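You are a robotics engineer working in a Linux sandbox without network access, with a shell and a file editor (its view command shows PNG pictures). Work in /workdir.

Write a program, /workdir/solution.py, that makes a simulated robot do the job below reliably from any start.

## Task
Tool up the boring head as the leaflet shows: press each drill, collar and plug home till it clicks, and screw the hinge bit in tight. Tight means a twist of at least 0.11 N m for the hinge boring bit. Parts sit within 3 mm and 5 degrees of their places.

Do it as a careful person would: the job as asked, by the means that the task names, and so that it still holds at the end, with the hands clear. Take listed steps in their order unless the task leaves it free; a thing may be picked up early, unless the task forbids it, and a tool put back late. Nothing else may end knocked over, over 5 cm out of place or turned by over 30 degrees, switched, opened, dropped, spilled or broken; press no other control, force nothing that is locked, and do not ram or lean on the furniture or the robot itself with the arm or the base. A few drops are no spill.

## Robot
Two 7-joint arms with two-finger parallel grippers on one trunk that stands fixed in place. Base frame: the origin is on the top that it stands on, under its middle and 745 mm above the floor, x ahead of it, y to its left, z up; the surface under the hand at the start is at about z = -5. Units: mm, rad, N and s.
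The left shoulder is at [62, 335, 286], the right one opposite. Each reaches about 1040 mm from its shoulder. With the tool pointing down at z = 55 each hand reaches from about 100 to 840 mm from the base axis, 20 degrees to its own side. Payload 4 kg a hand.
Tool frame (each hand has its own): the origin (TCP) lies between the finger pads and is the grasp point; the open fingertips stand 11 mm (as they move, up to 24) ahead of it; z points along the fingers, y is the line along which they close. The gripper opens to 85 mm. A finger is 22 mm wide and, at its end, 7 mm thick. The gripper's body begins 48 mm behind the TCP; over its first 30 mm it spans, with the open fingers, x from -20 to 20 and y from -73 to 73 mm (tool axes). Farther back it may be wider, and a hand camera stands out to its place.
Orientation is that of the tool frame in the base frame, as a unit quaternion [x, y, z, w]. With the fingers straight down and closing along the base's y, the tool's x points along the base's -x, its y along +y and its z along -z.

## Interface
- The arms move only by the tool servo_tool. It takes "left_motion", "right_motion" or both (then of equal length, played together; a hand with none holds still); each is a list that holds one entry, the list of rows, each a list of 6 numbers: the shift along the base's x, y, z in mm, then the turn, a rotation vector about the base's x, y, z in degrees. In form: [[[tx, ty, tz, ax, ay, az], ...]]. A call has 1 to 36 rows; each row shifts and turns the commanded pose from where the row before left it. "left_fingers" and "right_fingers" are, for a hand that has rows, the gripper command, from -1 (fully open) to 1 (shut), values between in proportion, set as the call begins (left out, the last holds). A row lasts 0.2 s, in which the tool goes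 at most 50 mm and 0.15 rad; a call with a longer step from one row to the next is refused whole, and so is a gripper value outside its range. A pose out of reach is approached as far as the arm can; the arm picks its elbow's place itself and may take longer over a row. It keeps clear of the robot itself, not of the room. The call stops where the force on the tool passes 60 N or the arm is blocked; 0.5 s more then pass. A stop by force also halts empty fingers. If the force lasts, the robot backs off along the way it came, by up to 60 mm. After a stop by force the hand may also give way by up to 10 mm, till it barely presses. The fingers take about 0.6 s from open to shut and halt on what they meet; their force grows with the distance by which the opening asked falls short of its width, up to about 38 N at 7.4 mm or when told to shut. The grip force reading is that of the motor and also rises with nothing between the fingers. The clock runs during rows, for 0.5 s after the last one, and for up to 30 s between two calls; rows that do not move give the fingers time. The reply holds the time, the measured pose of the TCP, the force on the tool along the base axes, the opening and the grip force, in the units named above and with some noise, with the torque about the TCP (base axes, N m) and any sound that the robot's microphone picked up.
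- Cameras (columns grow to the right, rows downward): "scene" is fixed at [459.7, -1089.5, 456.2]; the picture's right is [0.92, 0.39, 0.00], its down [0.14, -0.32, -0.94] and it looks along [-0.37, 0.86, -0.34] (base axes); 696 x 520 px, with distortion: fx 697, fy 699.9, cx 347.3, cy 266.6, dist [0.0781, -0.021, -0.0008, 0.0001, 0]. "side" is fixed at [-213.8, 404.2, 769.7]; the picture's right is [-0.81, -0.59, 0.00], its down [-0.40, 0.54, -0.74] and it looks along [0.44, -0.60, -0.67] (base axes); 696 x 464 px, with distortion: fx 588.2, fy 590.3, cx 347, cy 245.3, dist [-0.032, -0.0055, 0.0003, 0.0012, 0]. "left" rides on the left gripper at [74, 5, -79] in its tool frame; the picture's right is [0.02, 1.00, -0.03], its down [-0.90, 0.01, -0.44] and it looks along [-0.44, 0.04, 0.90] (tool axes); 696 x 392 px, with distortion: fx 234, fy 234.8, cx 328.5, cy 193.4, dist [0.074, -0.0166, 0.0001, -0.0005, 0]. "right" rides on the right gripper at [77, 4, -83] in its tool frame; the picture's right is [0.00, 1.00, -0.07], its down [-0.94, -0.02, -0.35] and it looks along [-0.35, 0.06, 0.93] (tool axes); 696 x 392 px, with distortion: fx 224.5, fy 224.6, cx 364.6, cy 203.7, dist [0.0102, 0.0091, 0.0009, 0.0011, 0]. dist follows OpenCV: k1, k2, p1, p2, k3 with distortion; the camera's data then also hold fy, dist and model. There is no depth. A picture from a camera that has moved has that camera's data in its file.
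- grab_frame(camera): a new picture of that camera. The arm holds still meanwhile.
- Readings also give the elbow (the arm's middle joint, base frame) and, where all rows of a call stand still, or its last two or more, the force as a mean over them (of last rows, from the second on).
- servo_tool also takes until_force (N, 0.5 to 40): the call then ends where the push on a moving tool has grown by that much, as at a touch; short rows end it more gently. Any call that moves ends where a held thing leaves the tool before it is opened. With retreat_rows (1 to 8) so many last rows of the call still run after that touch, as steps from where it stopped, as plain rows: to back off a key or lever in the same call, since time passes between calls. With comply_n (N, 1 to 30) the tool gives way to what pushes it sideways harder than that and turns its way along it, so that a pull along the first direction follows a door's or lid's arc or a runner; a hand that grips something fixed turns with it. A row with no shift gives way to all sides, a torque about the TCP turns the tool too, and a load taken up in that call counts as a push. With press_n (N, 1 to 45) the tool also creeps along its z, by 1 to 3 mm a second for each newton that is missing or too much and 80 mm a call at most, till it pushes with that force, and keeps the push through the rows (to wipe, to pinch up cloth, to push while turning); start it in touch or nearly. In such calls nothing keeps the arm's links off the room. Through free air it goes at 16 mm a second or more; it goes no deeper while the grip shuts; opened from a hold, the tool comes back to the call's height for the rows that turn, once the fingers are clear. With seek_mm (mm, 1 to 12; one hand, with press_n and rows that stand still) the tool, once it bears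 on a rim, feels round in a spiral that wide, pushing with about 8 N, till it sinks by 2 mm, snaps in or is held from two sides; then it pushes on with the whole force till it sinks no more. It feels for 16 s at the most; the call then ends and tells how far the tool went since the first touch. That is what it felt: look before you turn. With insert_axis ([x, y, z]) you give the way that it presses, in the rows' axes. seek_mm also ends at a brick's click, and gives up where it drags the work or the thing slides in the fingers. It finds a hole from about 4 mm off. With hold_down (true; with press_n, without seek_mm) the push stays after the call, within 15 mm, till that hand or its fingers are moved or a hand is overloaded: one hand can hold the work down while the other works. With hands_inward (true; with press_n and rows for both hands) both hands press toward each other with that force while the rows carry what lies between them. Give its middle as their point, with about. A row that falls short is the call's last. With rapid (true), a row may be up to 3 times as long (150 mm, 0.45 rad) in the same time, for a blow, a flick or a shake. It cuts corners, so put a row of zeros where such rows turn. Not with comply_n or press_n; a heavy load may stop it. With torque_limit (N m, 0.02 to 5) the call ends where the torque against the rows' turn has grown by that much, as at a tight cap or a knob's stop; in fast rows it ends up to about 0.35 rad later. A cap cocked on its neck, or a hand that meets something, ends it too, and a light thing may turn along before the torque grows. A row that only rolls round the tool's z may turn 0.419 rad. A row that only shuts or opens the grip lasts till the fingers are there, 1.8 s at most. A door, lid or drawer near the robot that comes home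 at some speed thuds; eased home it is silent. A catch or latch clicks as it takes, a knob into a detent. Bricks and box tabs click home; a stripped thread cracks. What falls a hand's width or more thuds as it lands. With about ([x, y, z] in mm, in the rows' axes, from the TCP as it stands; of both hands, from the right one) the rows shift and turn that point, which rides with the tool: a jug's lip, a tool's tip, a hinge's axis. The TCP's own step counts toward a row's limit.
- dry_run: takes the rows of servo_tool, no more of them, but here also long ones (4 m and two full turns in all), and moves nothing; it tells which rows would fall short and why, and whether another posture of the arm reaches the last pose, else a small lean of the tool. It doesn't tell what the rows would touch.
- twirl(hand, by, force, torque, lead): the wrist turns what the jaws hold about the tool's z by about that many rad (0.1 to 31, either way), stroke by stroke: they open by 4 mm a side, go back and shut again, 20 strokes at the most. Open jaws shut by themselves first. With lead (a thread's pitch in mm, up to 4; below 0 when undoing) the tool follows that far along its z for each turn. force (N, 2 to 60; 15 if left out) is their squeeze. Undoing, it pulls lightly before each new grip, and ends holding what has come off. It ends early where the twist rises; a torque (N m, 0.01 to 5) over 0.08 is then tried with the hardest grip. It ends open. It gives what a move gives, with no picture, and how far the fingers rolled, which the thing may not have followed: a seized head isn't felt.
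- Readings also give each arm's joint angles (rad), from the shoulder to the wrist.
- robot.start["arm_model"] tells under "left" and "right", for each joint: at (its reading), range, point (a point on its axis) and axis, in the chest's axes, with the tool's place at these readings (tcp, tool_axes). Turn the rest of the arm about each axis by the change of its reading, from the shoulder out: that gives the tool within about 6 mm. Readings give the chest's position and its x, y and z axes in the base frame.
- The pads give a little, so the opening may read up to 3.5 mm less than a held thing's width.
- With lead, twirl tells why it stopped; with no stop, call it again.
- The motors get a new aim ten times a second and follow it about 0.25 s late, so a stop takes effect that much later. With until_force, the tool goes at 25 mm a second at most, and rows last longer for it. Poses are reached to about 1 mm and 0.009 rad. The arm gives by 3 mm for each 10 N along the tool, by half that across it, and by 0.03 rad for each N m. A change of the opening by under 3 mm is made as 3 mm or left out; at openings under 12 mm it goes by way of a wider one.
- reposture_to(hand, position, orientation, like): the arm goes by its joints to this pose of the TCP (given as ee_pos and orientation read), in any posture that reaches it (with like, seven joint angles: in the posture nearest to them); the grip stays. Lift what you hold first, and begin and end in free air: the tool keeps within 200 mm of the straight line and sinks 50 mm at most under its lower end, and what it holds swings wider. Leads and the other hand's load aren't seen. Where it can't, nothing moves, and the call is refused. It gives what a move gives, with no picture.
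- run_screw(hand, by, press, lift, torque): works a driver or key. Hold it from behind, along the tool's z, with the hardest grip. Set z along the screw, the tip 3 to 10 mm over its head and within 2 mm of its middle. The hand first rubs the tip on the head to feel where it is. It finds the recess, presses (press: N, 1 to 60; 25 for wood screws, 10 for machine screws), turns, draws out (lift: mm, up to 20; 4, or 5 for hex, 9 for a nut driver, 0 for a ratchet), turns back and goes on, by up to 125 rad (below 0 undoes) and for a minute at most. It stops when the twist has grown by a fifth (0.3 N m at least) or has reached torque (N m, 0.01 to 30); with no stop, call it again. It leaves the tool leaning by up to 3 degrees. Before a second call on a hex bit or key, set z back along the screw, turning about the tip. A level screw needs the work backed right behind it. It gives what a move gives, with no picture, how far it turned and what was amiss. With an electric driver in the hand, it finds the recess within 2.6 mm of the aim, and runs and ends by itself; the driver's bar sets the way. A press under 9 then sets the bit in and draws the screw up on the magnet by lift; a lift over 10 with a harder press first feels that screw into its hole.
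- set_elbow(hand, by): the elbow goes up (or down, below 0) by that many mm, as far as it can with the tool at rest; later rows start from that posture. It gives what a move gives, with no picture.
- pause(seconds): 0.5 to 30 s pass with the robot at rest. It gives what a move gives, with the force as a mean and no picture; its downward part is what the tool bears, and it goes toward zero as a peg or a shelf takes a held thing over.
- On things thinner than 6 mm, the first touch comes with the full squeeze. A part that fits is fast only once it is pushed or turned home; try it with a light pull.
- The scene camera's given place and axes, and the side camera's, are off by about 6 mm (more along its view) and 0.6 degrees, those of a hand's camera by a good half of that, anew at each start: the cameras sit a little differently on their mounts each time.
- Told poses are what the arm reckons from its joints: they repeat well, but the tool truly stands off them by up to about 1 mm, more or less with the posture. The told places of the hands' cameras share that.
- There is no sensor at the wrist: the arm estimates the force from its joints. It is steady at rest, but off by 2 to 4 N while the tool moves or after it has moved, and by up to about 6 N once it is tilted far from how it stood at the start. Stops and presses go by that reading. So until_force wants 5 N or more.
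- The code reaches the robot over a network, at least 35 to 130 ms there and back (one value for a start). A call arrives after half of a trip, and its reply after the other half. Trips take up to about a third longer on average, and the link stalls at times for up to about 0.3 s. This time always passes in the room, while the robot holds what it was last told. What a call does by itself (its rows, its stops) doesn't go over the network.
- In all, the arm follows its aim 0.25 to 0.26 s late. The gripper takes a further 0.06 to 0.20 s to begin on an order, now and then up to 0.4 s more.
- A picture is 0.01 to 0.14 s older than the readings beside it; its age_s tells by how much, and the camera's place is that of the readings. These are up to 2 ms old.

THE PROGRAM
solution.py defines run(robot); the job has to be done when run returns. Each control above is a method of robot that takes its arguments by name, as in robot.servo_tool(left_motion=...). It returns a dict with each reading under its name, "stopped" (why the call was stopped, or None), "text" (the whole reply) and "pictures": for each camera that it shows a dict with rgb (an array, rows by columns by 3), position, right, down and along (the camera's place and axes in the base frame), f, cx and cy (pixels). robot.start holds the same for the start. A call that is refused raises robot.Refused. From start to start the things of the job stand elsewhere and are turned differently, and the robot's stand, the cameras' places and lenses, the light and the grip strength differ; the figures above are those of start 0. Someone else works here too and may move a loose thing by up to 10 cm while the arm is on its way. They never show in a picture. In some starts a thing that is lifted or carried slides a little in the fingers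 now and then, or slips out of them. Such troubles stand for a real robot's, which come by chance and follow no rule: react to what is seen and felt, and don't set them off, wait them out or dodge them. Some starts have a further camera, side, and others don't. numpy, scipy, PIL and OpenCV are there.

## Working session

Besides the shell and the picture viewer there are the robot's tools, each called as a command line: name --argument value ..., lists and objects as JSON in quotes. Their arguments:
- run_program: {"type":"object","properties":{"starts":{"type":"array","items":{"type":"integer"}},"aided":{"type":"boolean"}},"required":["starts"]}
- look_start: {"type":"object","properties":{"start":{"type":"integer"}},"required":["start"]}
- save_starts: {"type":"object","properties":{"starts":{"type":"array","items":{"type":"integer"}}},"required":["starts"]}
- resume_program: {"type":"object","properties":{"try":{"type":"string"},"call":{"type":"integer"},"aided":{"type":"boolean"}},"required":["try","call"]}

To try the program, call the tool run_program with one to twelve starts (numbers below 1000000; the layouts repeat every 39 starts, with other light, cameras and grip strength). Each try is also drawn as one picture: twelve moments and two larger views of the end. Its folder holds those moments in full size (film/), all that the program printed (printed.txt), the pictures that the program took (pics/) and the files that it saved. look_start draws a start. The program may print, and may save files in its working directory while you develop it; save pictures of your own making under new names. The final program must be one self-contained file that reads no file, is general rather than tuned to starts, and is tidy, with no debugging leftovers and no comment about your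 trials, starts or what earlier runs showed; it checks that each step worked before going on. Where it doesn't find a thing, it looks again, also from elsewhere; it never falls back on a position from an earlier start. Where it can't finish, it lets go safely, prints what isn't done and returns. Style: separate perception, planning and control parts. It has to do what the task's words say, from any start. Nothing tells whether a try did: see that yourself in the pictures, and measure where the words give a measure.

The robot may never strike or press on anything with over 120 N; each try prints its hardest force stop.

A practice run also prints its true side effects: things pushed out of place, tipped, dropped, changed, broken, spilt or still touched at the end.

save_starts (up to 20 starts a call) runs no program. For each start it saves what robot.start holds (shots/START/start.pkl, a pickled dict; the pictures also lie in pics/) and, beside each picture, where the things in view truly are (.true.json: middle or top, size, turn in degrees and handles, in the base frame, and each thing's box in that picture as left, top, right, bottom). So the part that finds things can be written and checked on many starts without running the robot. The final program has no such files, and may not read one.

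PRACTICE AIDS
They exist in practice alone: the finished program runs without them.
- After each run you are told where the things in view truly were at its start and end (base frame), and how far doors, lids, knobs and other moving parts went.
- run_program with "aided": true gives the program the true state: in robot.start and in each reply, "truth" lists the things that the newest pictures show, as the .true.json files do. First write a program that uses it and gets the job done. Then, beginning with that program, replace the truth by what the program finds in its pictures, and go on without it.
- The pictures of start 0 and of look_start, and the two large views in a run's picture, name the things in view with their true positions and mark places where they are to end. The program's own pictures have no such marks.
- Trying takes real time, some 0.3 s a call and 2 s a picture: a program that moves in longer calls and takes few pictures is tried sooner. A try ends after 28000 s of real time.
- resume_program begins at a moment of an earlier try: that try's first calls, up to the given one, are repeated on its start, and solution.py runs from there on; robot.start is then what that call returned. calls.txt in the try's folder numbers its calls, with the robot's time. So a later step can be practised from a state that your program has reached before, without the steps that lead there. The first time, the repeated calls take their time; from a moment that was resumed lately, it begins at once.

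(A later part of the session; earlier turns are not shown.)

View /workdir/view/a.png

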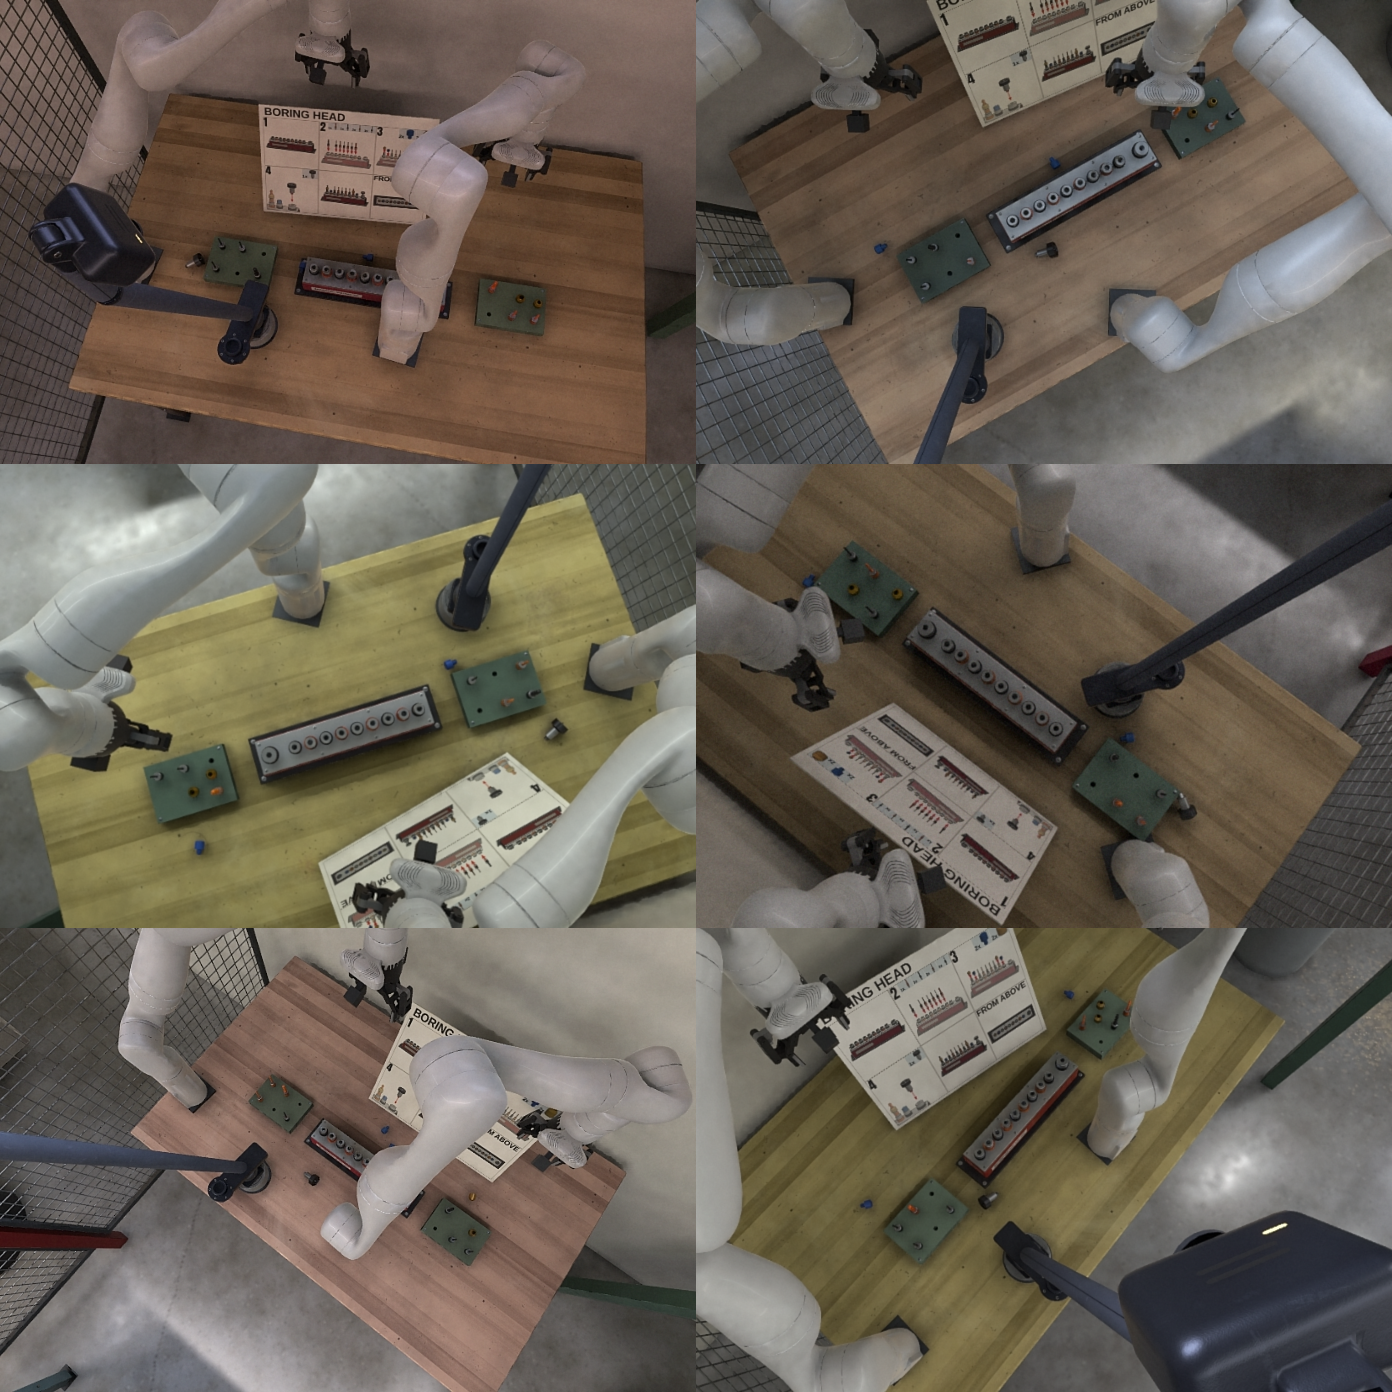

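View /workdir/view/b.png

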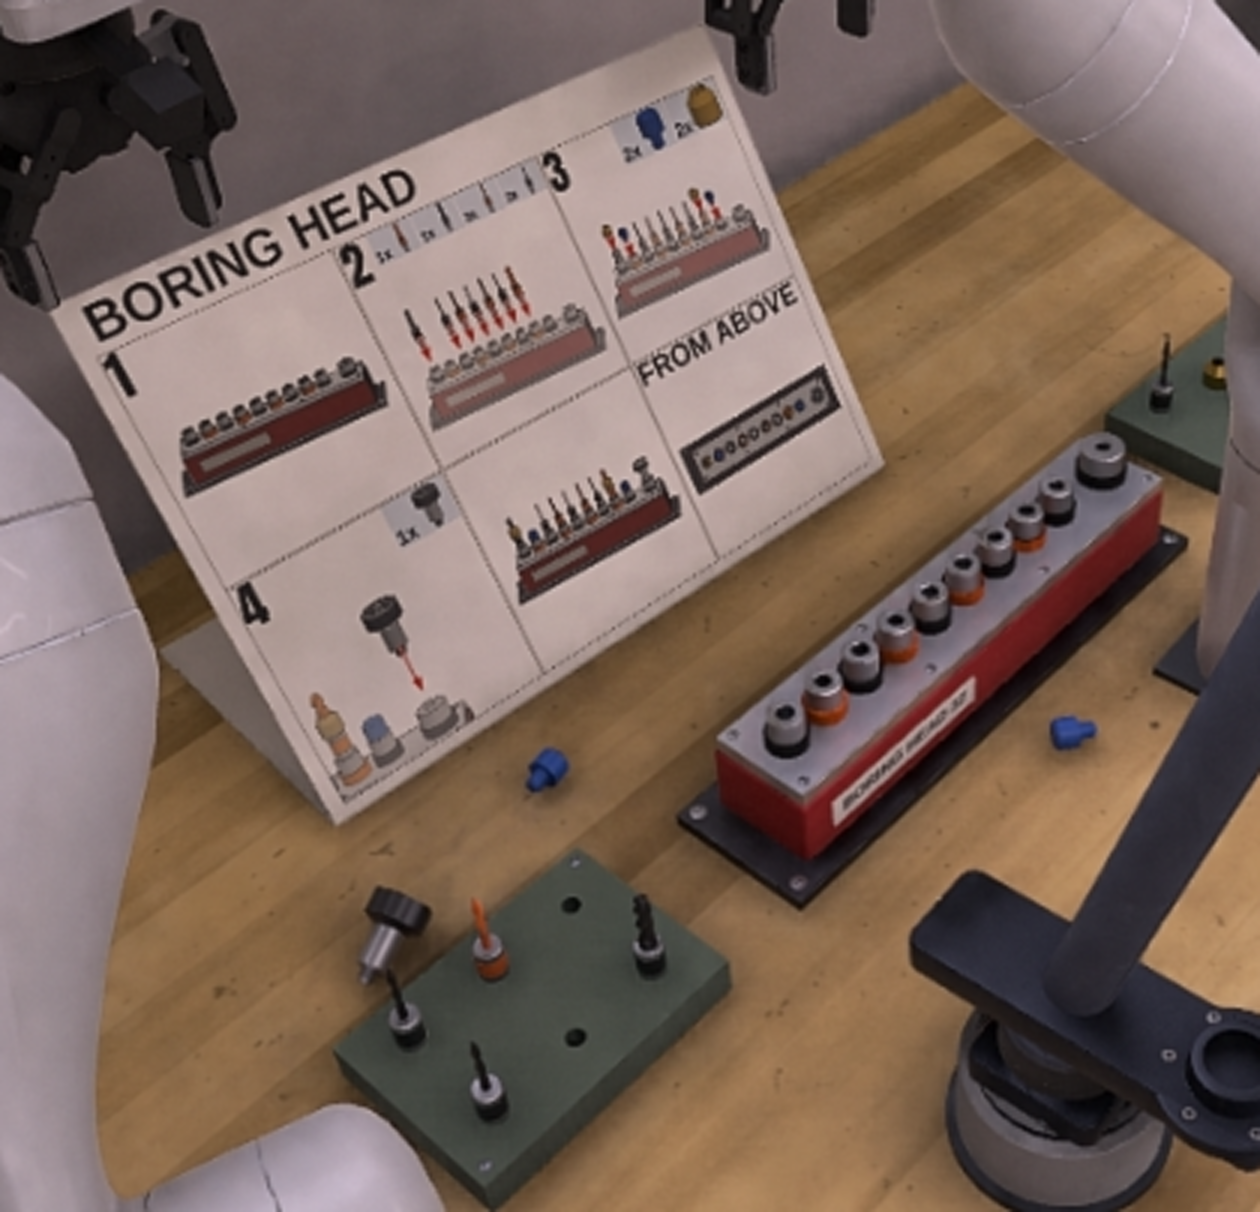

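```bash
cd /workdir; cat > dev/summ2.py <<'E'
import json,pickle,numpy as np,glob
def things(s):
    out=[]
    for f in glob.glob(f'shots/{s}/pics/*.true.json'):
        for x in json.load(open(f))['things']:
            if not any(x['name']==y['name'] and x['centre']==y['centre'] for y in out): out.append(x)
    return out
if __name__=='__main__':
  for s in range(39):
    st=pickle.load(open(f'shots/{s}/start.pkl','rb'))
    t=things(s)
    print(s,len(st['pictures']),len(t),'yaw',t[0]['yaw'],'; '.join(f"{x['name'][:3]} {[int(v) for v in x['centre']]} t{x['tilt']}" for x in sorted(t,key=lambda x:x['name']) if x['name'][:3] in('bla','hin') or x['tilt']!=0))
E
python3 dev/summ2.py
```

```text
0 4 13 yaw -93.0 bla [349, -3, 4] t90; bla [124, -207, 4] t90; hin [332, 129, 7] t72
1 4 13 yaw -83.0 bla [164, -65, 15] t90; bla [238, -207, 6] t90; hin [101, 194, 9] t72
2 4 13 yaw -59.0 bla [186, 223, 1] t90; bla [388, -151, 1] t90; hin [189, -138, 4] t72
3 4 13 yaw -60.0 bla [127, 2, 7] t90; bla [605, -407, 7] t90; hin [216, 234, 10] t72
4 4 13 yaw -53.0 bla [8, 96, 3] t90; bla [536, -382, 3] t90; hin [-60, 246, 16] t108
5 4 13 yaw -85.0 bla [346, -259, 0] t90; bla [375, -204, 0] t90; cou [387, -530, 0] t90; hin [110, -133, 3] t72
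6 4 13 yaw -85.0 bla [344, 171, 9] t90; bla [392, -553, 9] t90; hin [152, -35, 12] t72
7 4 13 yaw -82.0 bla [404, -226, 5] t90; bla [233, -387, 5] t90; hin [262, 224, 9] t72
8 4 13 yaw -81.0 bla [312, 99, 9] t90; bla [363, -512, 9] t90; hin [131, -198, 12] t72
9 4 13 yaw -93.0 bla [176, 89, 8] t90; bla [315, -494, 8] t90; hin [433, 19, 11] t72
10 4 12 yaw -77.0 bla [81, 6, 5] t90; bla [150, -439, 5] t90
11 4 13 yaw -58.0 bla [185, -186, 1] t90; bla [246, -214, 1] t90; hin [280, 139, 5] t72
12 4 13 yaw -83.0 bla [177, 88, 1] t90; bla [202, -162, 1] t90; hin [299, 302, 4] t72
13 4 13 yaw -88.0 bla [335, 140, 9] t90; bla [125, -269, 9] t90; hin [333, -181, 13] t72
14 4 13 yaw -95.0 bla [238, -19, 6] t90; bla [185, -186, 6] t90; hin [423, -217, 9] t72
15 4 13 yaw -88.0 bla [257, 14, 1] t90; bla [395, -337, 1] t90; hin [235, -151, 4] t72
16 4 13 yaw -59.0 bla [194, 248, 4] t90; bla [412, -96, 4] t90; hin [272, 17, 7] t72
17 4 13 yaw -54.0 bla [173, 27, 6] t90; bla [592, -414, 6] t90; hin [33, 229, 9] t72
18 4 13 yaw -94.0 bla [155, -92, 5] t90; bla [144, -492, 5] t90; hin [203, -72, 10] t63
19 4 13 yaw -76.0 bla [180, -235, 2] t90; bla [408, -318, 2] t90; hin [391, -65, 5] t72
20 4 13 yaw -91.0 bla [158, 213, 4] t90; bla [167, -421, 3] t90; hin [322, -176, 7] t72
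21 4 13 yaw -59.0 bla [108, -142, 0] t90; bla [228, -320, 1] t90; hin [-19, 205, 14] t109
22 4 13 yaw -88.0 bla [224, -223, 7] t90; bla [215, -572, 7] t90; hin [368, -99, 10] t72
23 4 13 yaw -81.0 bla [306, 243, 4] t90; bla [415, -500, 4] t90; hin [99, 188, 7] t72
24 4 13 yaw -86.0 bla [266, 178, 2] t90; bla [325, -393, 2] t90; hin [269, -150, 10] t92
25 4 13 yaw -90.0 bla [90, 52, 1] t90; bla [309, -450, 1] t90; hin [256, -160, 4] t72
26 4 12 yaw -97.0 bla [403, -20, 3] t90; bla [330, -245, 3] t90; hin [185, -53, 7] t72
27 4 13 yaw -54.0 bla [206, 74, 5] t90; bla [256, -302, 4] t90; hin [-85, 150, 8] t72
28 4 13 yaw -54.0 bla [12, 237, 5] t90; bla [313, -60, 5] t90; hin [-36, 126, 18] t107
29 4 13 yaw -91.0 bla [185, -28, 13] t90; bla [140, -550, 3] t90; hin [129, -2, 6] t72
30 4 13 yaw -78.0 bla [96, 149, 7] t90; bla [206, -549, 7] t90; hin [244, 16, 11] t77
31 4 13 yaw -79.0 bla [361, -147, 3] t90; bla [447, -616, 3] t90; hin [337, 27, 6] t72
32 4 13 yaw -59.0 bla [188, 165, 0] t90; bla [371, -265, 0] t90; hin [130, 58, 3] t72
33 4 13 yaw -85.0 bla [259, 58, 5] t90; bla [260, -630, 5] t90; hin [386, 24, 8] t72
34 4 13 yaw -52.0 bla [228, 16, 2] t90; bla [331, -366, 2] t90; hin [266, 81, 5] t72
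35 4 13 yaw -82.0 bla [230, -172, 9] t90; bla [249, -267, 9] t90; hin [195, 107, 11] t72
36 4 13 yaw -56.0 bla [106, 238, 8] t90; bla [413, -541, 8] t90; hin [356, -8, 11] t72
37 4 13 yaw -100.0 bla [164, -213, 5] t90; bla [282, -633, 5] t90; hin [170, -107, 8] t72
38 4 13 yaw -81.0 bla [223, 216, 9] t90; bla [221, -353, 9] t90; hin [379, 102, 12] t72
```

```bash
cd /workdir; cat > dev/cam.py <<'E'
import numpy as np, cv2, json
class Cam:
    def __init__(s,p):
        s.p=np.array(p['position'],float); s.R=np.array([p['right'],p['down'],p['along']],float)
        s.K=np.array([[p['f'],0,p['cx']],[0,p.get('fy',p['f']),p['cy']],[0,0,1.]]); s.d=np.array(p.get('dist',[0]*5),float)
        s.rgb=p.get('rgb')
    def proj(s,X):
        X=np.asarray(X,float); c=(X-s.p)@s.R.T; z=np.maximum(c[...,2],1e-3)
        x=c[...,0]/z;y=c[...,1]/z;r2=np.minimum(x*x+y*y,4);k1,k2,p1,p2,k3=s.d
        g=1+k1*r2+k2*r2*r2+k3*r2**3
        xd=x*g+2*p1*x*y+p2*(r2+2*x*x);yd=y*g+p1*(r2+2*y*y)+2*p2*x*y
        return np.stack([s.K[0,0]*xd+s.K[0,2],s.K[1,1]*yd+s.K[1,2]],-1)
    def sample(s,X,interp=cv2.INTER_CUBIC):
        uv=s.proj(X).astype(np.float32)
        return cv2.remap(s.rgb,uv[...,0],uv[...,1],interp)
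def load(path):
    p=json.load(open(path+'.json')); p['rgb']=cv2.imread(path+'.png')[...,::-1].copy(); return p
E
cat > dev/leaf0.py <<'E'
import sys; sys.path.insert(0,'dev')
from cam import *; from summ2 import things
ims=[]
for s in range(39):
    L=[x for x in things(s) if 'leaflet' in x['name']][0]
    c=np.array(L['centre']);w,d,h=L['size'];a=np.radians(L['yaw'])
    u=np.array([np.cos(a),np.sin(a),0]);n=np.array([-np.sin(a),np.cos(a),0])
    v=n*d+np.array([0,0,h])
    U,V=np.meshgrid(np.linspace(-.55,.55,300),np.linspace(.55,-.55,230))
    X=c+U[...,None]*u*w+V[...,None]*v
    im=Cam(load(f'shots/{s}/pics/000_side')).sample(X)[...,::-1].copy()
    cv2.putText(im,str(s),(2,15),0,.6,(0,255,0),2);ims.append(im)
    print(s,L['size'],round(np.degrees(np.arctan2(h,d)),1),round(np.hypot(h,d)/w,3),end=' | ')
ims.append(ims[0]*0)
cv2.imwrite('view/a.png',np.vstack([np.hstack(ims[i:i+5]) for i in range(0,20,5)]))
E
python3 dev/leaf0.py
```

```text
0 [435.0, 200.0, 275.0] 54.0 0.782 | 1 [406.0, 186.0, 256.0] 54.0 0.779 | 2 [447.0, 205.0, 283.0] 54.1 0.782 | 3 [440.0, 202.0, 278.0] 54.0 0.781 | 4 [405.0, 186.0, 256.0] 54.0 0.781 | 5 [454.0, 208.0, 287.0] 54.1 0.781 | 6 [450.0, 207.0, 285.0] 54.0 0.783 | 7 [452.0, 207.0, 286.0] 54.1 0.781 | 8 [400.0, 183.0, 253.0] 54.1 0.781 | 9 [427.0, 196.0, 270.0] 54.0 0.781 | 10 [438.0, 201.0, 277.0] 54.0 0.781 | 11 [416.0, 191.0, 262.0] 53.9 0.779 | 12 [439.0, 201.0, 277.0] 54.0 0.78 | 13 [399.0, 183.0, 252.0] 54.0 0.781 | 14 [423.0, 194.0, 267.0] 54.0 0.78 | 15 [399.0, 183.0, 252.0] 54.0 0.781 | 16 [453.0, 208.0, 286.0] 54.0 0.781 | 17 [398.0, 183.0, 251.0] 53.9 0.78 | 18 [427.0, 196.0, 270.0] 54.0 0.781 | 19 [431.0, 198.0, 272.0] 53.9 0.781 | 20 [405.0, 186.0, 256.0] 54.0 0.781 | 21 [441.0, 202.0, 279.0] 54.1 0.781 | 22 [449.0, 206.0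, 284.0] 54.0 0.781 | 23 [449.0, 206.0, 283.0] 53.9 0.78 | 24 [441.0, 202.0, 279.0] 54.1 0.781 | 25 [444.0, 204.0, 280.0] 53.9 0.78 | Traceback (most recent call last):
  File "/workdir/dev/leaf0.py", line 5, in <module>
    L=[x for x in things(s) if 'leaflet' in x['name']][0]
      ~~~~~~~~~~~~~~~~~~~~~~~~~~~~~~~~~~~~~~~~~~~~~~~~^^^
IndexError: list index out of range
```

View /workdir/view/a.png

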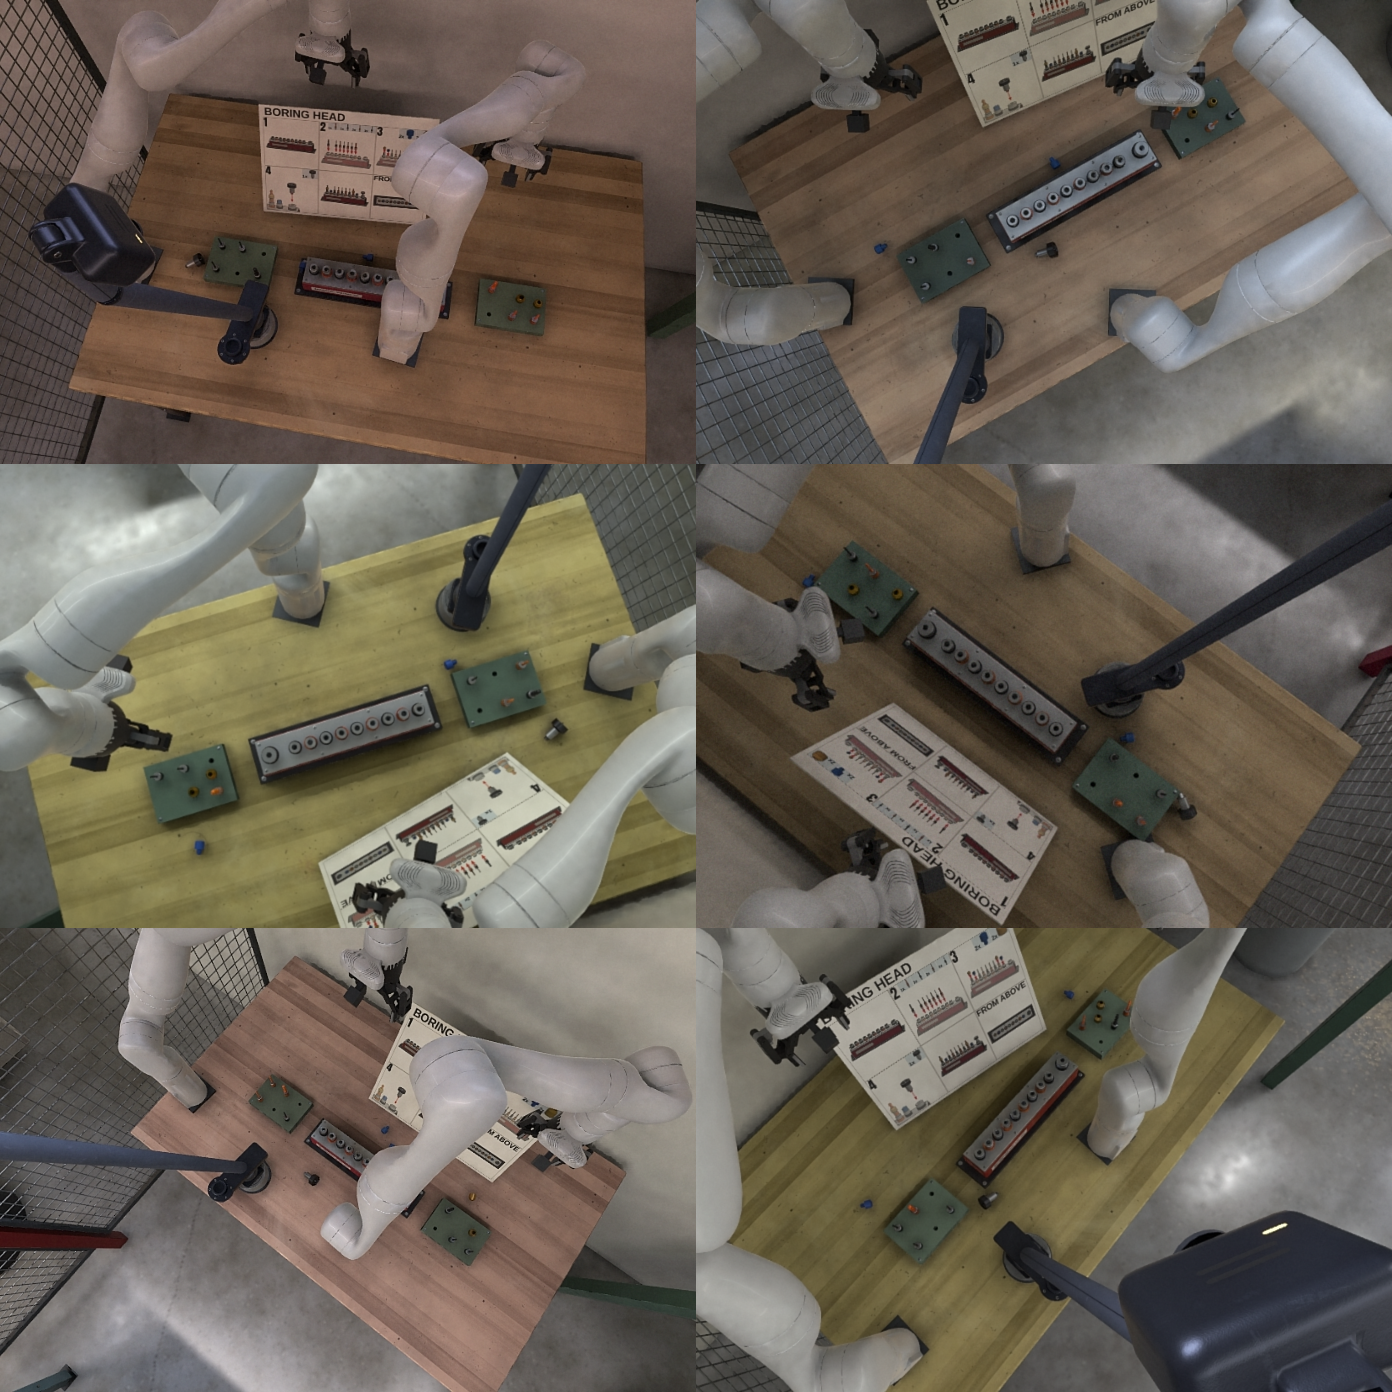

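```bash
cd /workdir; cat > dev/base0.py <<'E'
import numpy as np, cv2, pickle
from scipy.spatial.transform import Rotation as Rot
class Bot:
    def __init__(s,robot):
        s.r=robot; s.last=robot.start; s.truth=robot.start.get('truth')
    def pose(s,h):
        return np.array(s.last[h+'_ee_pos'],float),Rot.from_quat(s.last[h+'_orientation']).as_matrix()
    def note(s,rep,h=None,tag=''):
        s.last=rep
        if h: print(tag,h,'t',rep['time_s'],rep[h+'_ee_pos'],'F',rep[h+'_force'],'T',rep[h+'_wrist_torque'],'open',rep[h+'_opening'],rep[h+'_grasp_force'],'q',rep[h+'_joint angles'],'STOP' ,rep['stopped'])
        return rep
    def go(s,h,p,R=None,step=40,tag='go',**kw):
        p0,R0=s.pose(h)
        if R is None:R=R0
        rv=Rot.from_matrix(R@R0.T).as_rotvec(); d=np.array(p)-p0
        n=int(max(1,np.ceil(np.linalg.norm(d)/step),np.ceil(np.linalg.norm(rv)/.14)))
        row=[*(d/n),*np.degrees(rv/n)]
        while n>0:
            k=min(n,36);n-=k
            rep=s.note(s.r.servo_tool(**{h+'_motion':[[[float(v) for v in row]]*k]},**kw),h,tag)
            if rep['stopped']:break
        return rep
    def grip(s,h,g,n=1):
        return s.note(s.r.servo_tool(**{h+'_motion':[[[0]*6]*n],h+'_fingers':g}),h,'grip')
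def down(yaw):
    return Rot.from_euler('z',yaw).as_matrix()@np.diag([-1.,1,-1])
E
cat dev/base0.py > solution.py; cat >> solution.py <<'E'
def run(robot):
    b=Bot(robot)
    print(robot.start['truth'])
    T=robot.start['truth']; T=T['things'] if isinstance(T,dict) else T
    L=[x for x in T if 'leaflet' in x['name']][0]
    c=np.array(L['centre']);w,d,hh=L['size'];a=np.radians(L['yaw'])
    u=np.array([np.cos(a),np.sin(a),0]);n=np.array([-np.sin(a),np.cos(a),0]);v=n*d+np.array([0,0,hh]);N=np.cross(u,v);N/=np.linalg.norm(N)
    p,R=b.pose('left'); b.go('left',[p[0]-40,p[1]+40,380]); rep=b.go('left',[400,330,380])
    print(rep['text'],rep.keys(),rep.get('pictures',{}).keys())
    h='right'
    p,R=b.pose(h); b.go(h,[p[0],p[1],380])
    pic=robot.start['pictures'][h]
    cam_t=R.T@(pic['position']-p)
    R=down(a+np.pi/2)@Rot.from_euler('y',-25,degrees=True).as_matrix()
    for U,V,dist in [(0,0,260),(0,.15,150),(.32,.15,150),(.32,-.25,150),(0,-.25,150),(-.32,-.25,150)]:
        b.go(h,c+U*w*u+V*v+N*dist-R@cam_t,R)
        rep=robot.grab_frame(camera=h)
    print(rep['text'],rep.keys())
E
```

```text
(no output)
```

run_program --starts '[2]' --aided true

```text
start 2: the program ran to its end; ended at 16 s after 15 calls; force stops 0; side effects: none; picture: runs/003_start2/film.png
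truly, at the start (base frame, mm): thin black drill middle [161.0, 145.0, 38.0], turned -59.0 degrees; thin orange drill middle [475.0, -489.0, 38.0], turned -59.0 degrees; thin black drill middle [107.0, 112.0, 38.0], turned -59.0 degrees; thin orange drill middle [164.0, 19.0, 38.0], turned -59.0 degrees; thin black drill middle [503.0, -535.0, 38.0], turned -59.0 degrees; thick black drill middle [190.0, 99.0, 38.0], turned -59.0 degrees; thick orange drill middle [500.0, -409.0, 38.0], turned -59.0 degrees; countersink collar middle [505.0, -452.0, 26.0], turned -37.0 degrees; countersink collar middle [532.0, -496.0, 26.0], turned -59.0 degrees; blanking plug middle [186.0, 223.0, 1.0], turned -59.0 degrees; blanking plug middle [388.0, -151.0, 1.0], turned 125.0 degrees; hinge boring bit middle [189.0, -138.0, 4.0], turned -161.0 degrees; boring head leaflet middle [655.0, -143.0, 132.0], turned -64.0 degrees
truly, at the end (base frame, mm): thin black drill middle [161.0, 145.0, 38.0], turned -59.0 degrees; thin orange drill middle [475.0, -489.0, 38.0], turned -59.0 degrees; thin black drill middle [107.0, 112.0, 38.0], turned -59.0 degrees; thin orange drill middle [164.0, 19.0, 38.0], turned -59.0 degrees; thin black drill middle [503.0, -535.0, 38.0], turned -59.0 degrees; thick black drill middle [190.0, 99.0, 38.0], turned -59.0 degrees; thick orange drill middle [500.0, -409.0, 38.0], turned -59.0 degrees; countersink collar middle [505.0, -452.0, 26.0], turned -37.0 degrees; countersink collar middle [532.0, -496.0, 26.0], turned -59.0 degrees; blanking plug middle [186.0, 223.0, 1.0], turned -59.0 degrees; blanking plug middle [388.0, -151.0, 1.0], turned 125.0 degrees; hinge boring bit middle [189.0, -138.0, 4.0], turned -161.0 degrees; boring head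 leaflet middle [660.0, -140.0, 132.0], turned -64.0 degrees
F [-0.4, -0.5, -0.5] T [0.1, 0.0, 0.11] open 85.2 0.1 q [-0.716, 0.115, -0.806, 1.539, 0.087, 1.522, 3.056] STOP None
time_s: 3.1
left_ee_pos: [400.8, 330.3, 379.9]
left_orientation: [0.004, 1.0, 0.002, 0.001]
left_force: [-0.4, -0.5, -0.5]
left_wrist_torque: [0.1, 0.0, 0.11]
left_opening: 85.2
left_grasp_force: 0.1
left_joint angles: [-0.716, 0.115, -0.806, 1.539, 0.087, 1.522, 3.056]
left_elbow: [88.2, 364.1, 704.1]
right_ee_pos: [455.7, -297.1, 289.7]
right_orientation: [0.0, 1.0, 0.0, 0.001]
right_force: [1.0, 0.8, 0.3]
right_wrist_torque: [-0.11, 0.14, 0.0]
right_opening: 85.2
right_grasp_force: 0.1
right_joint angles: [-0.784, 0.688, -1.531, 1.62, 0.689, 1.506, 2.354]
right_elbow: [237.0, -523.1, 615.0]
left joints allow a turn about the tool's z of: [0.0, -6.109]
chest position: [0.1, 0.2, 285.9]
chest axes: [[1.0, 0.0, 0.0], [0.0, 1.0, 0.0], [0.0, 0.0, 1.0]] dict_keys(['stopped', 'text', 'time_s', 'left_ee_pos', 'left_orientation', 'left_force', 'left_wrist_torque', 'left_opening', 'left_grasp_force', 'left_joint angles', 'left_elbow', 'right_ee_pos', 'right_orientation', 'right_force', 'right_wrist_torque', 'right_opening', 'right_grasp_force', 'right_joint angles', 'right_elbow', "left joints allow a turn about the tool's z of", 'chest position', 'chest axes', 'truth', 'pictures']) dict_keys([])
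go right t 4.3 [455.6, -297.6, 381.0] F [-2.6, -1.4, -2.5] T [0.25, -0.39, -0.01] open 85.2 0.0 q [-0.764, 0.606, -1.574, 1.374, 0.616, 1.733, 2.445] STOP None
go right t 6.3 [559.7, -185.5, 242.3] F [1.1, -0.3, -2.1] T [0.14, 0.0, 0.19] open 85.2 0.1 q [-0.627, 0.799, -1.496, 1.794, 1.101, 1.014, 2.438] STOP None
go right t 7.8 [666.2, -133.1, 220.2] F [-1.2, -2.5, -0.8] T [0.34, -0.31, 0.18] open 85.2 0.1 q [-0.337, 0.962, -1.333, 1.435, 1.178, 1.089, 2.534] STOP None
go right t 10.1 [730.0, -261.9, 221.7] F [-0.4, -1.5, 0.1] T [0.23, -0.12, 0.09] open 85.2 0.1 q [-0.52, 1.058, -1.381, 1.255, 1.134, 1.141, 2.889] STOP None
go right t 12.5 [656.6, -299.4, 106.8] F [-0.5, -0.1, -3.4] T [0.25, -0.15, 0.18] open 85.2 0.0 q [-0.707, 1.108, -1.274, 1.676, 1.321, 0.86, 2.667] STOP None
go right t 14.0 [593.3, -169.5, 108.1] F [-1.2, -3.9, -1.5] T [0.58, -0.27, 0.29] open 85.2 0.1 q [-0.456, 1.002, -1.227, 1.857, 1.457, 0.84, 2.187] STOP None
go right t 15.9 [530.0, -41.1, 107.4] F [1.1, -1.4, -2.8] T [0.37, 0.0, 0.17] open 85.2 0.0 q [-0.12, 0.965, -1.187, 1.887, 1.529, 0.909, 1.817] STOP None
taken dict_keys(['stopped', 'text', 'taken', 'truth', 'pictures'])
```

```bash
cd /workdir; ls runs/003_start2 runs/003_start2/pics; head -c 600 runs/003_start2/printed.txt; cat runs/003_start2/calls.txt | head -5; python3 -c "
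import cv2,numpy as np,glob
fs=sorted(glob.glob('runs/003_start2/pics/*right.png'))[-6:]
ims=[cv2.imread(f) for f in fs]
cv2.imwrite('view/a.png',np.vstack([np.hstack(ims[i:i+2]) for i in (0,2,4)]))
"
```

```text
runs/003_start2:
calls.txt
film
film.png
pics
printed.txt
solution.py

runs/003_start2/pics:
000_left.json
000_left.png
000_right.json
000_right.png
000_scene.json
000_scene.png
000_side.json
000_side.png
006_right.json
006_right.png
008_right.json
008_right.png
010_right.json
010_right.png
013_right.json
013_right.png
015_right.json
015_right.png
017_right.json
017_right.png
[{'name': 'thin black drill', 'centre': [161.0, 145.0, 38.0], 'size': [16.0, 16.0, 80.0], 'yaw': -59.0, 'tilt': 0, 'foot_top_z': [-2.0, 78.0]}, {'name': 'thin orange drill', 'centre': [475.0, -489.0, 38.0], 'size': [16.0, 16.0, 80.0], 'yaw': -59.0, 'tilt': 0, 'foot_top_z': [-2.0, 78.0]}, {'name': 'thin black drill', 'centre': [107.0, 112.0, 38.0], 'size': [16.0, 16.0, 80.0], 'yaw': -59.0, 'tilt': 0, 'foot_top_z': [-2.0, 78.0]}, {'name': 'thin orange drill', 'centre': [164.0, 19.0, 38.0], 'size': [16.0, 16.0, 80.0], 'yaw': -59.0, 'tilt': 0, 'foot_top_z': [-2.0, 78.0]}, {'name': 'thin black dril1 1.2 s servo_tool
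2 3.1 s servo_tool
3 4.3 s servo_tool
4 6.3 s servo_tool
5 6.4 s grab_frame
```

View /workdir/view/a.png

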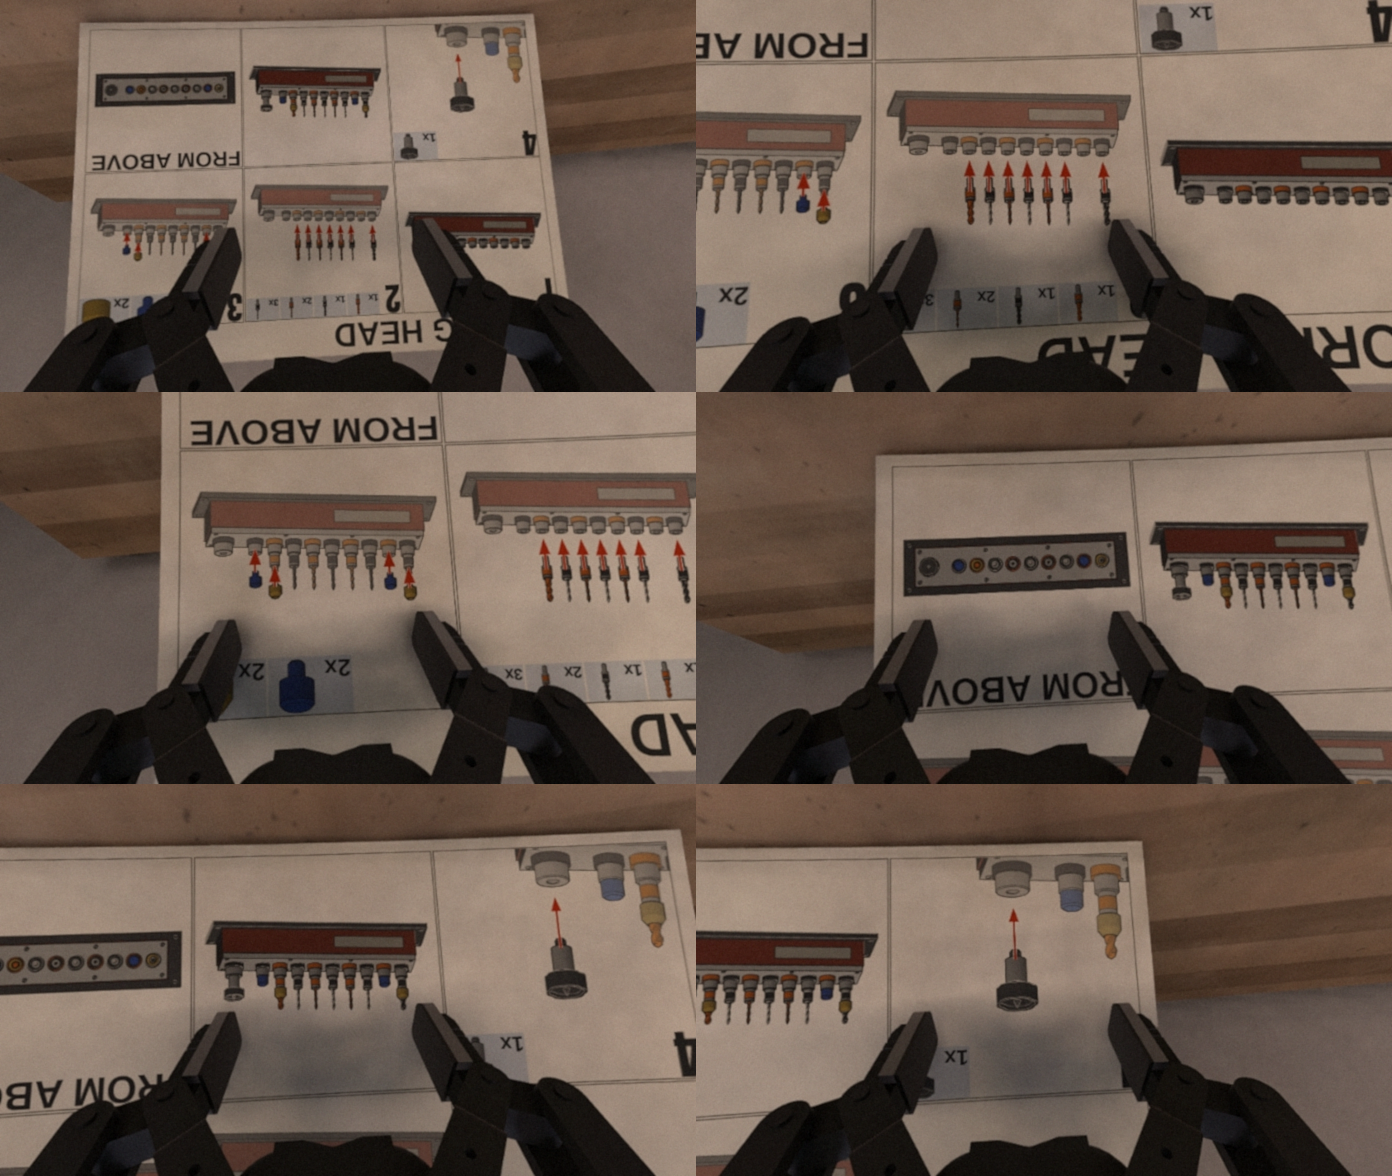

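```bash
cd /workdir; cat > dev/leaf0.py <<'E'
import sys; sys.path.insert(0,'dev')
from cam import *; from summ2 import things
ims=[]
for s in range(39):
    L=[x for x in things(s) if 'leaflet' in x['name']]
    if not L: continue
    L=L[0]
    c=np.array(L['centre']);w,d,h=L['size'];a=np.radians(L['yaw'])
    u=np.array([np.cos(a),np.sin(a),0]);n=np.array([-np.sin(a),np.cos(a),0])
    v=n*d+np.array([0,0,h])
    row=[]
    for cam in ('side','right','left'):
        U,V=np.meshgrid(np.linspace(-.18,.18,110),np.r_[np.linspace(.26,.08,40),np.linspace(-.16,-.36,45)])
        X=c+U[...,None]*u*w+V[...,None]*v
        row.append(Cam(load(f'shots/{s}/pics/000_{cam}')).sample(X)[...,::-1])
    im=np.hstack(row).copy()
    cv2.putText(im,str(s),(2,15),0,.5,(0,255,0),1);ims.append(im)
ims+= [ims[0]*0]*2
cv2.imwrite('view/a.png',np.vstack([np.hstack(ims[i:i+4]) for i in range(0,40,4)]))
E
python3 dev/leaf0.py
```

```text
(no output)
```

View /workdir/view/a.png

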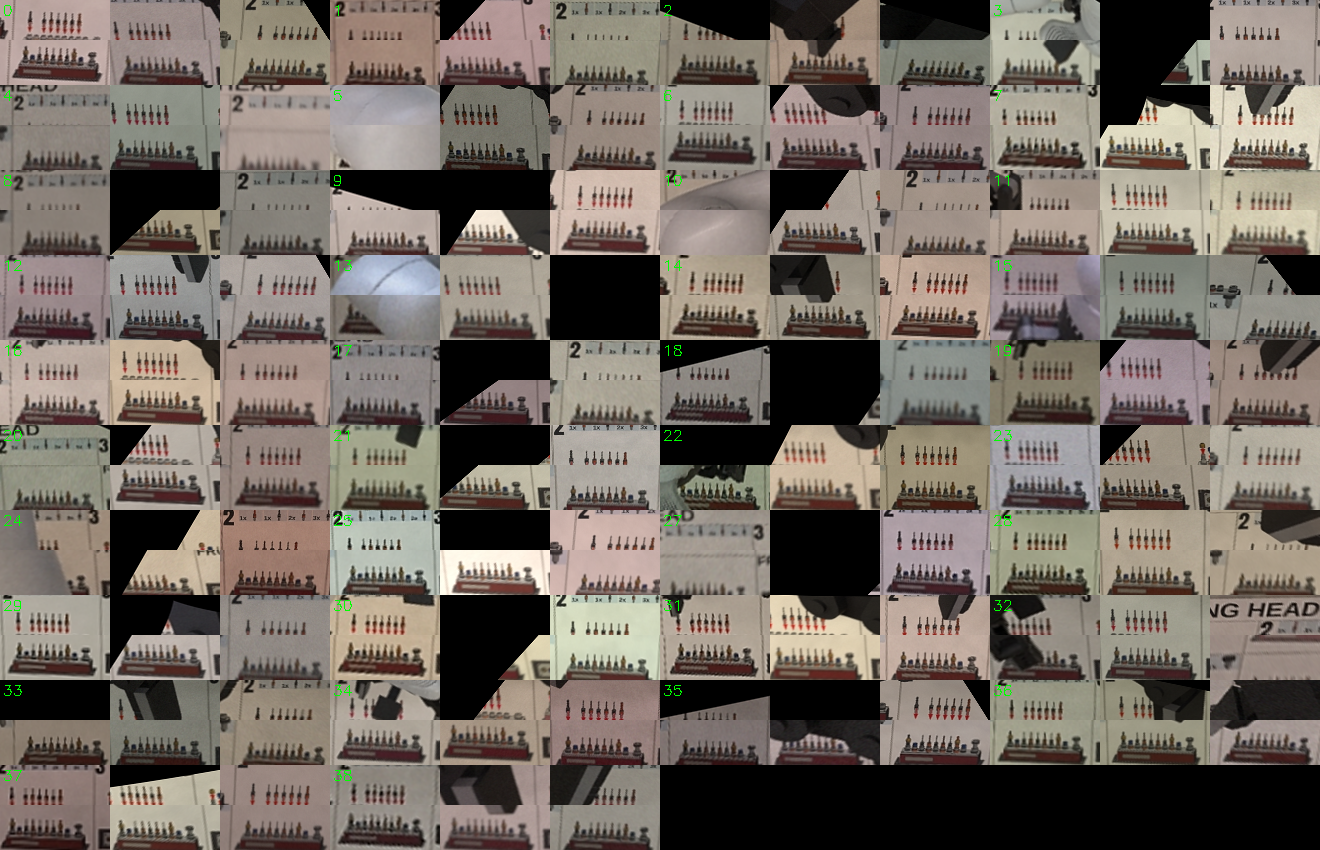

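save_starts --starts '[39,40,41,43,44,78,79,83,1005,20001,333333,777777]'

```text
shots/39: start.pkl, pics/000_scene.true.json, pics/000_right.true.json, pics/000_left.true.json, pics/000_side.true.json
shots/40: start.pkl, pics/000_scene.true.json, pics/000_right.true.json, pics/000_left.true.json, pics/000_side.true.json
shots/41: start.pkl, pics/000_scene.true.json, pics/000_right.true.json, pics/000_left.true.json, pics/000_side.true.json
shots/43: start.pkl, pics/000_scene.true.json, pics/000_right.true.json, pics/000_left.true.json, pics/000_side.true.json
shots/44: start.pkl, pics/000_scene.true.json, pics/000_right.true.json, pics/000_left.true.json, pics/000_side.true.json
shots/78: start.pkl, pics/000_scene.true.json, pics/000_right.true.json, pics/000_left.true.json, pics/000_side.true.json
shots/79: start.pkl, pics/000_scene.true.json, pics/000_right.true.json, pics/000_left.true.json, pics/000_side.true.json
shots/83: start.pkl, pics/000_scene.true.json, pics/000_right.true.json, pics/000_left.true.json, pics/000_side.true.json
shots/1005: start.pkl, pics/000_scene.true.json, pics/000_right.true.json, pics/000_left.true.json, pics/000_side.true.json
shots/20001: start.pkl, pics/000_scene.true.json, pics/000_right.true.json, pics/000_left.true.json, pics/000_side.true.json
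shots/333333: start.pkl, pics/000_scene.true.json, pics/000_right.true.json, pics/000_left.true.json, pics/000_side.true.json
shots/777777: start.pkl, pics/000_scene.true.json, pics/000_right.true.json, pics/000_left.true.json, pics/000_side.true.json
```

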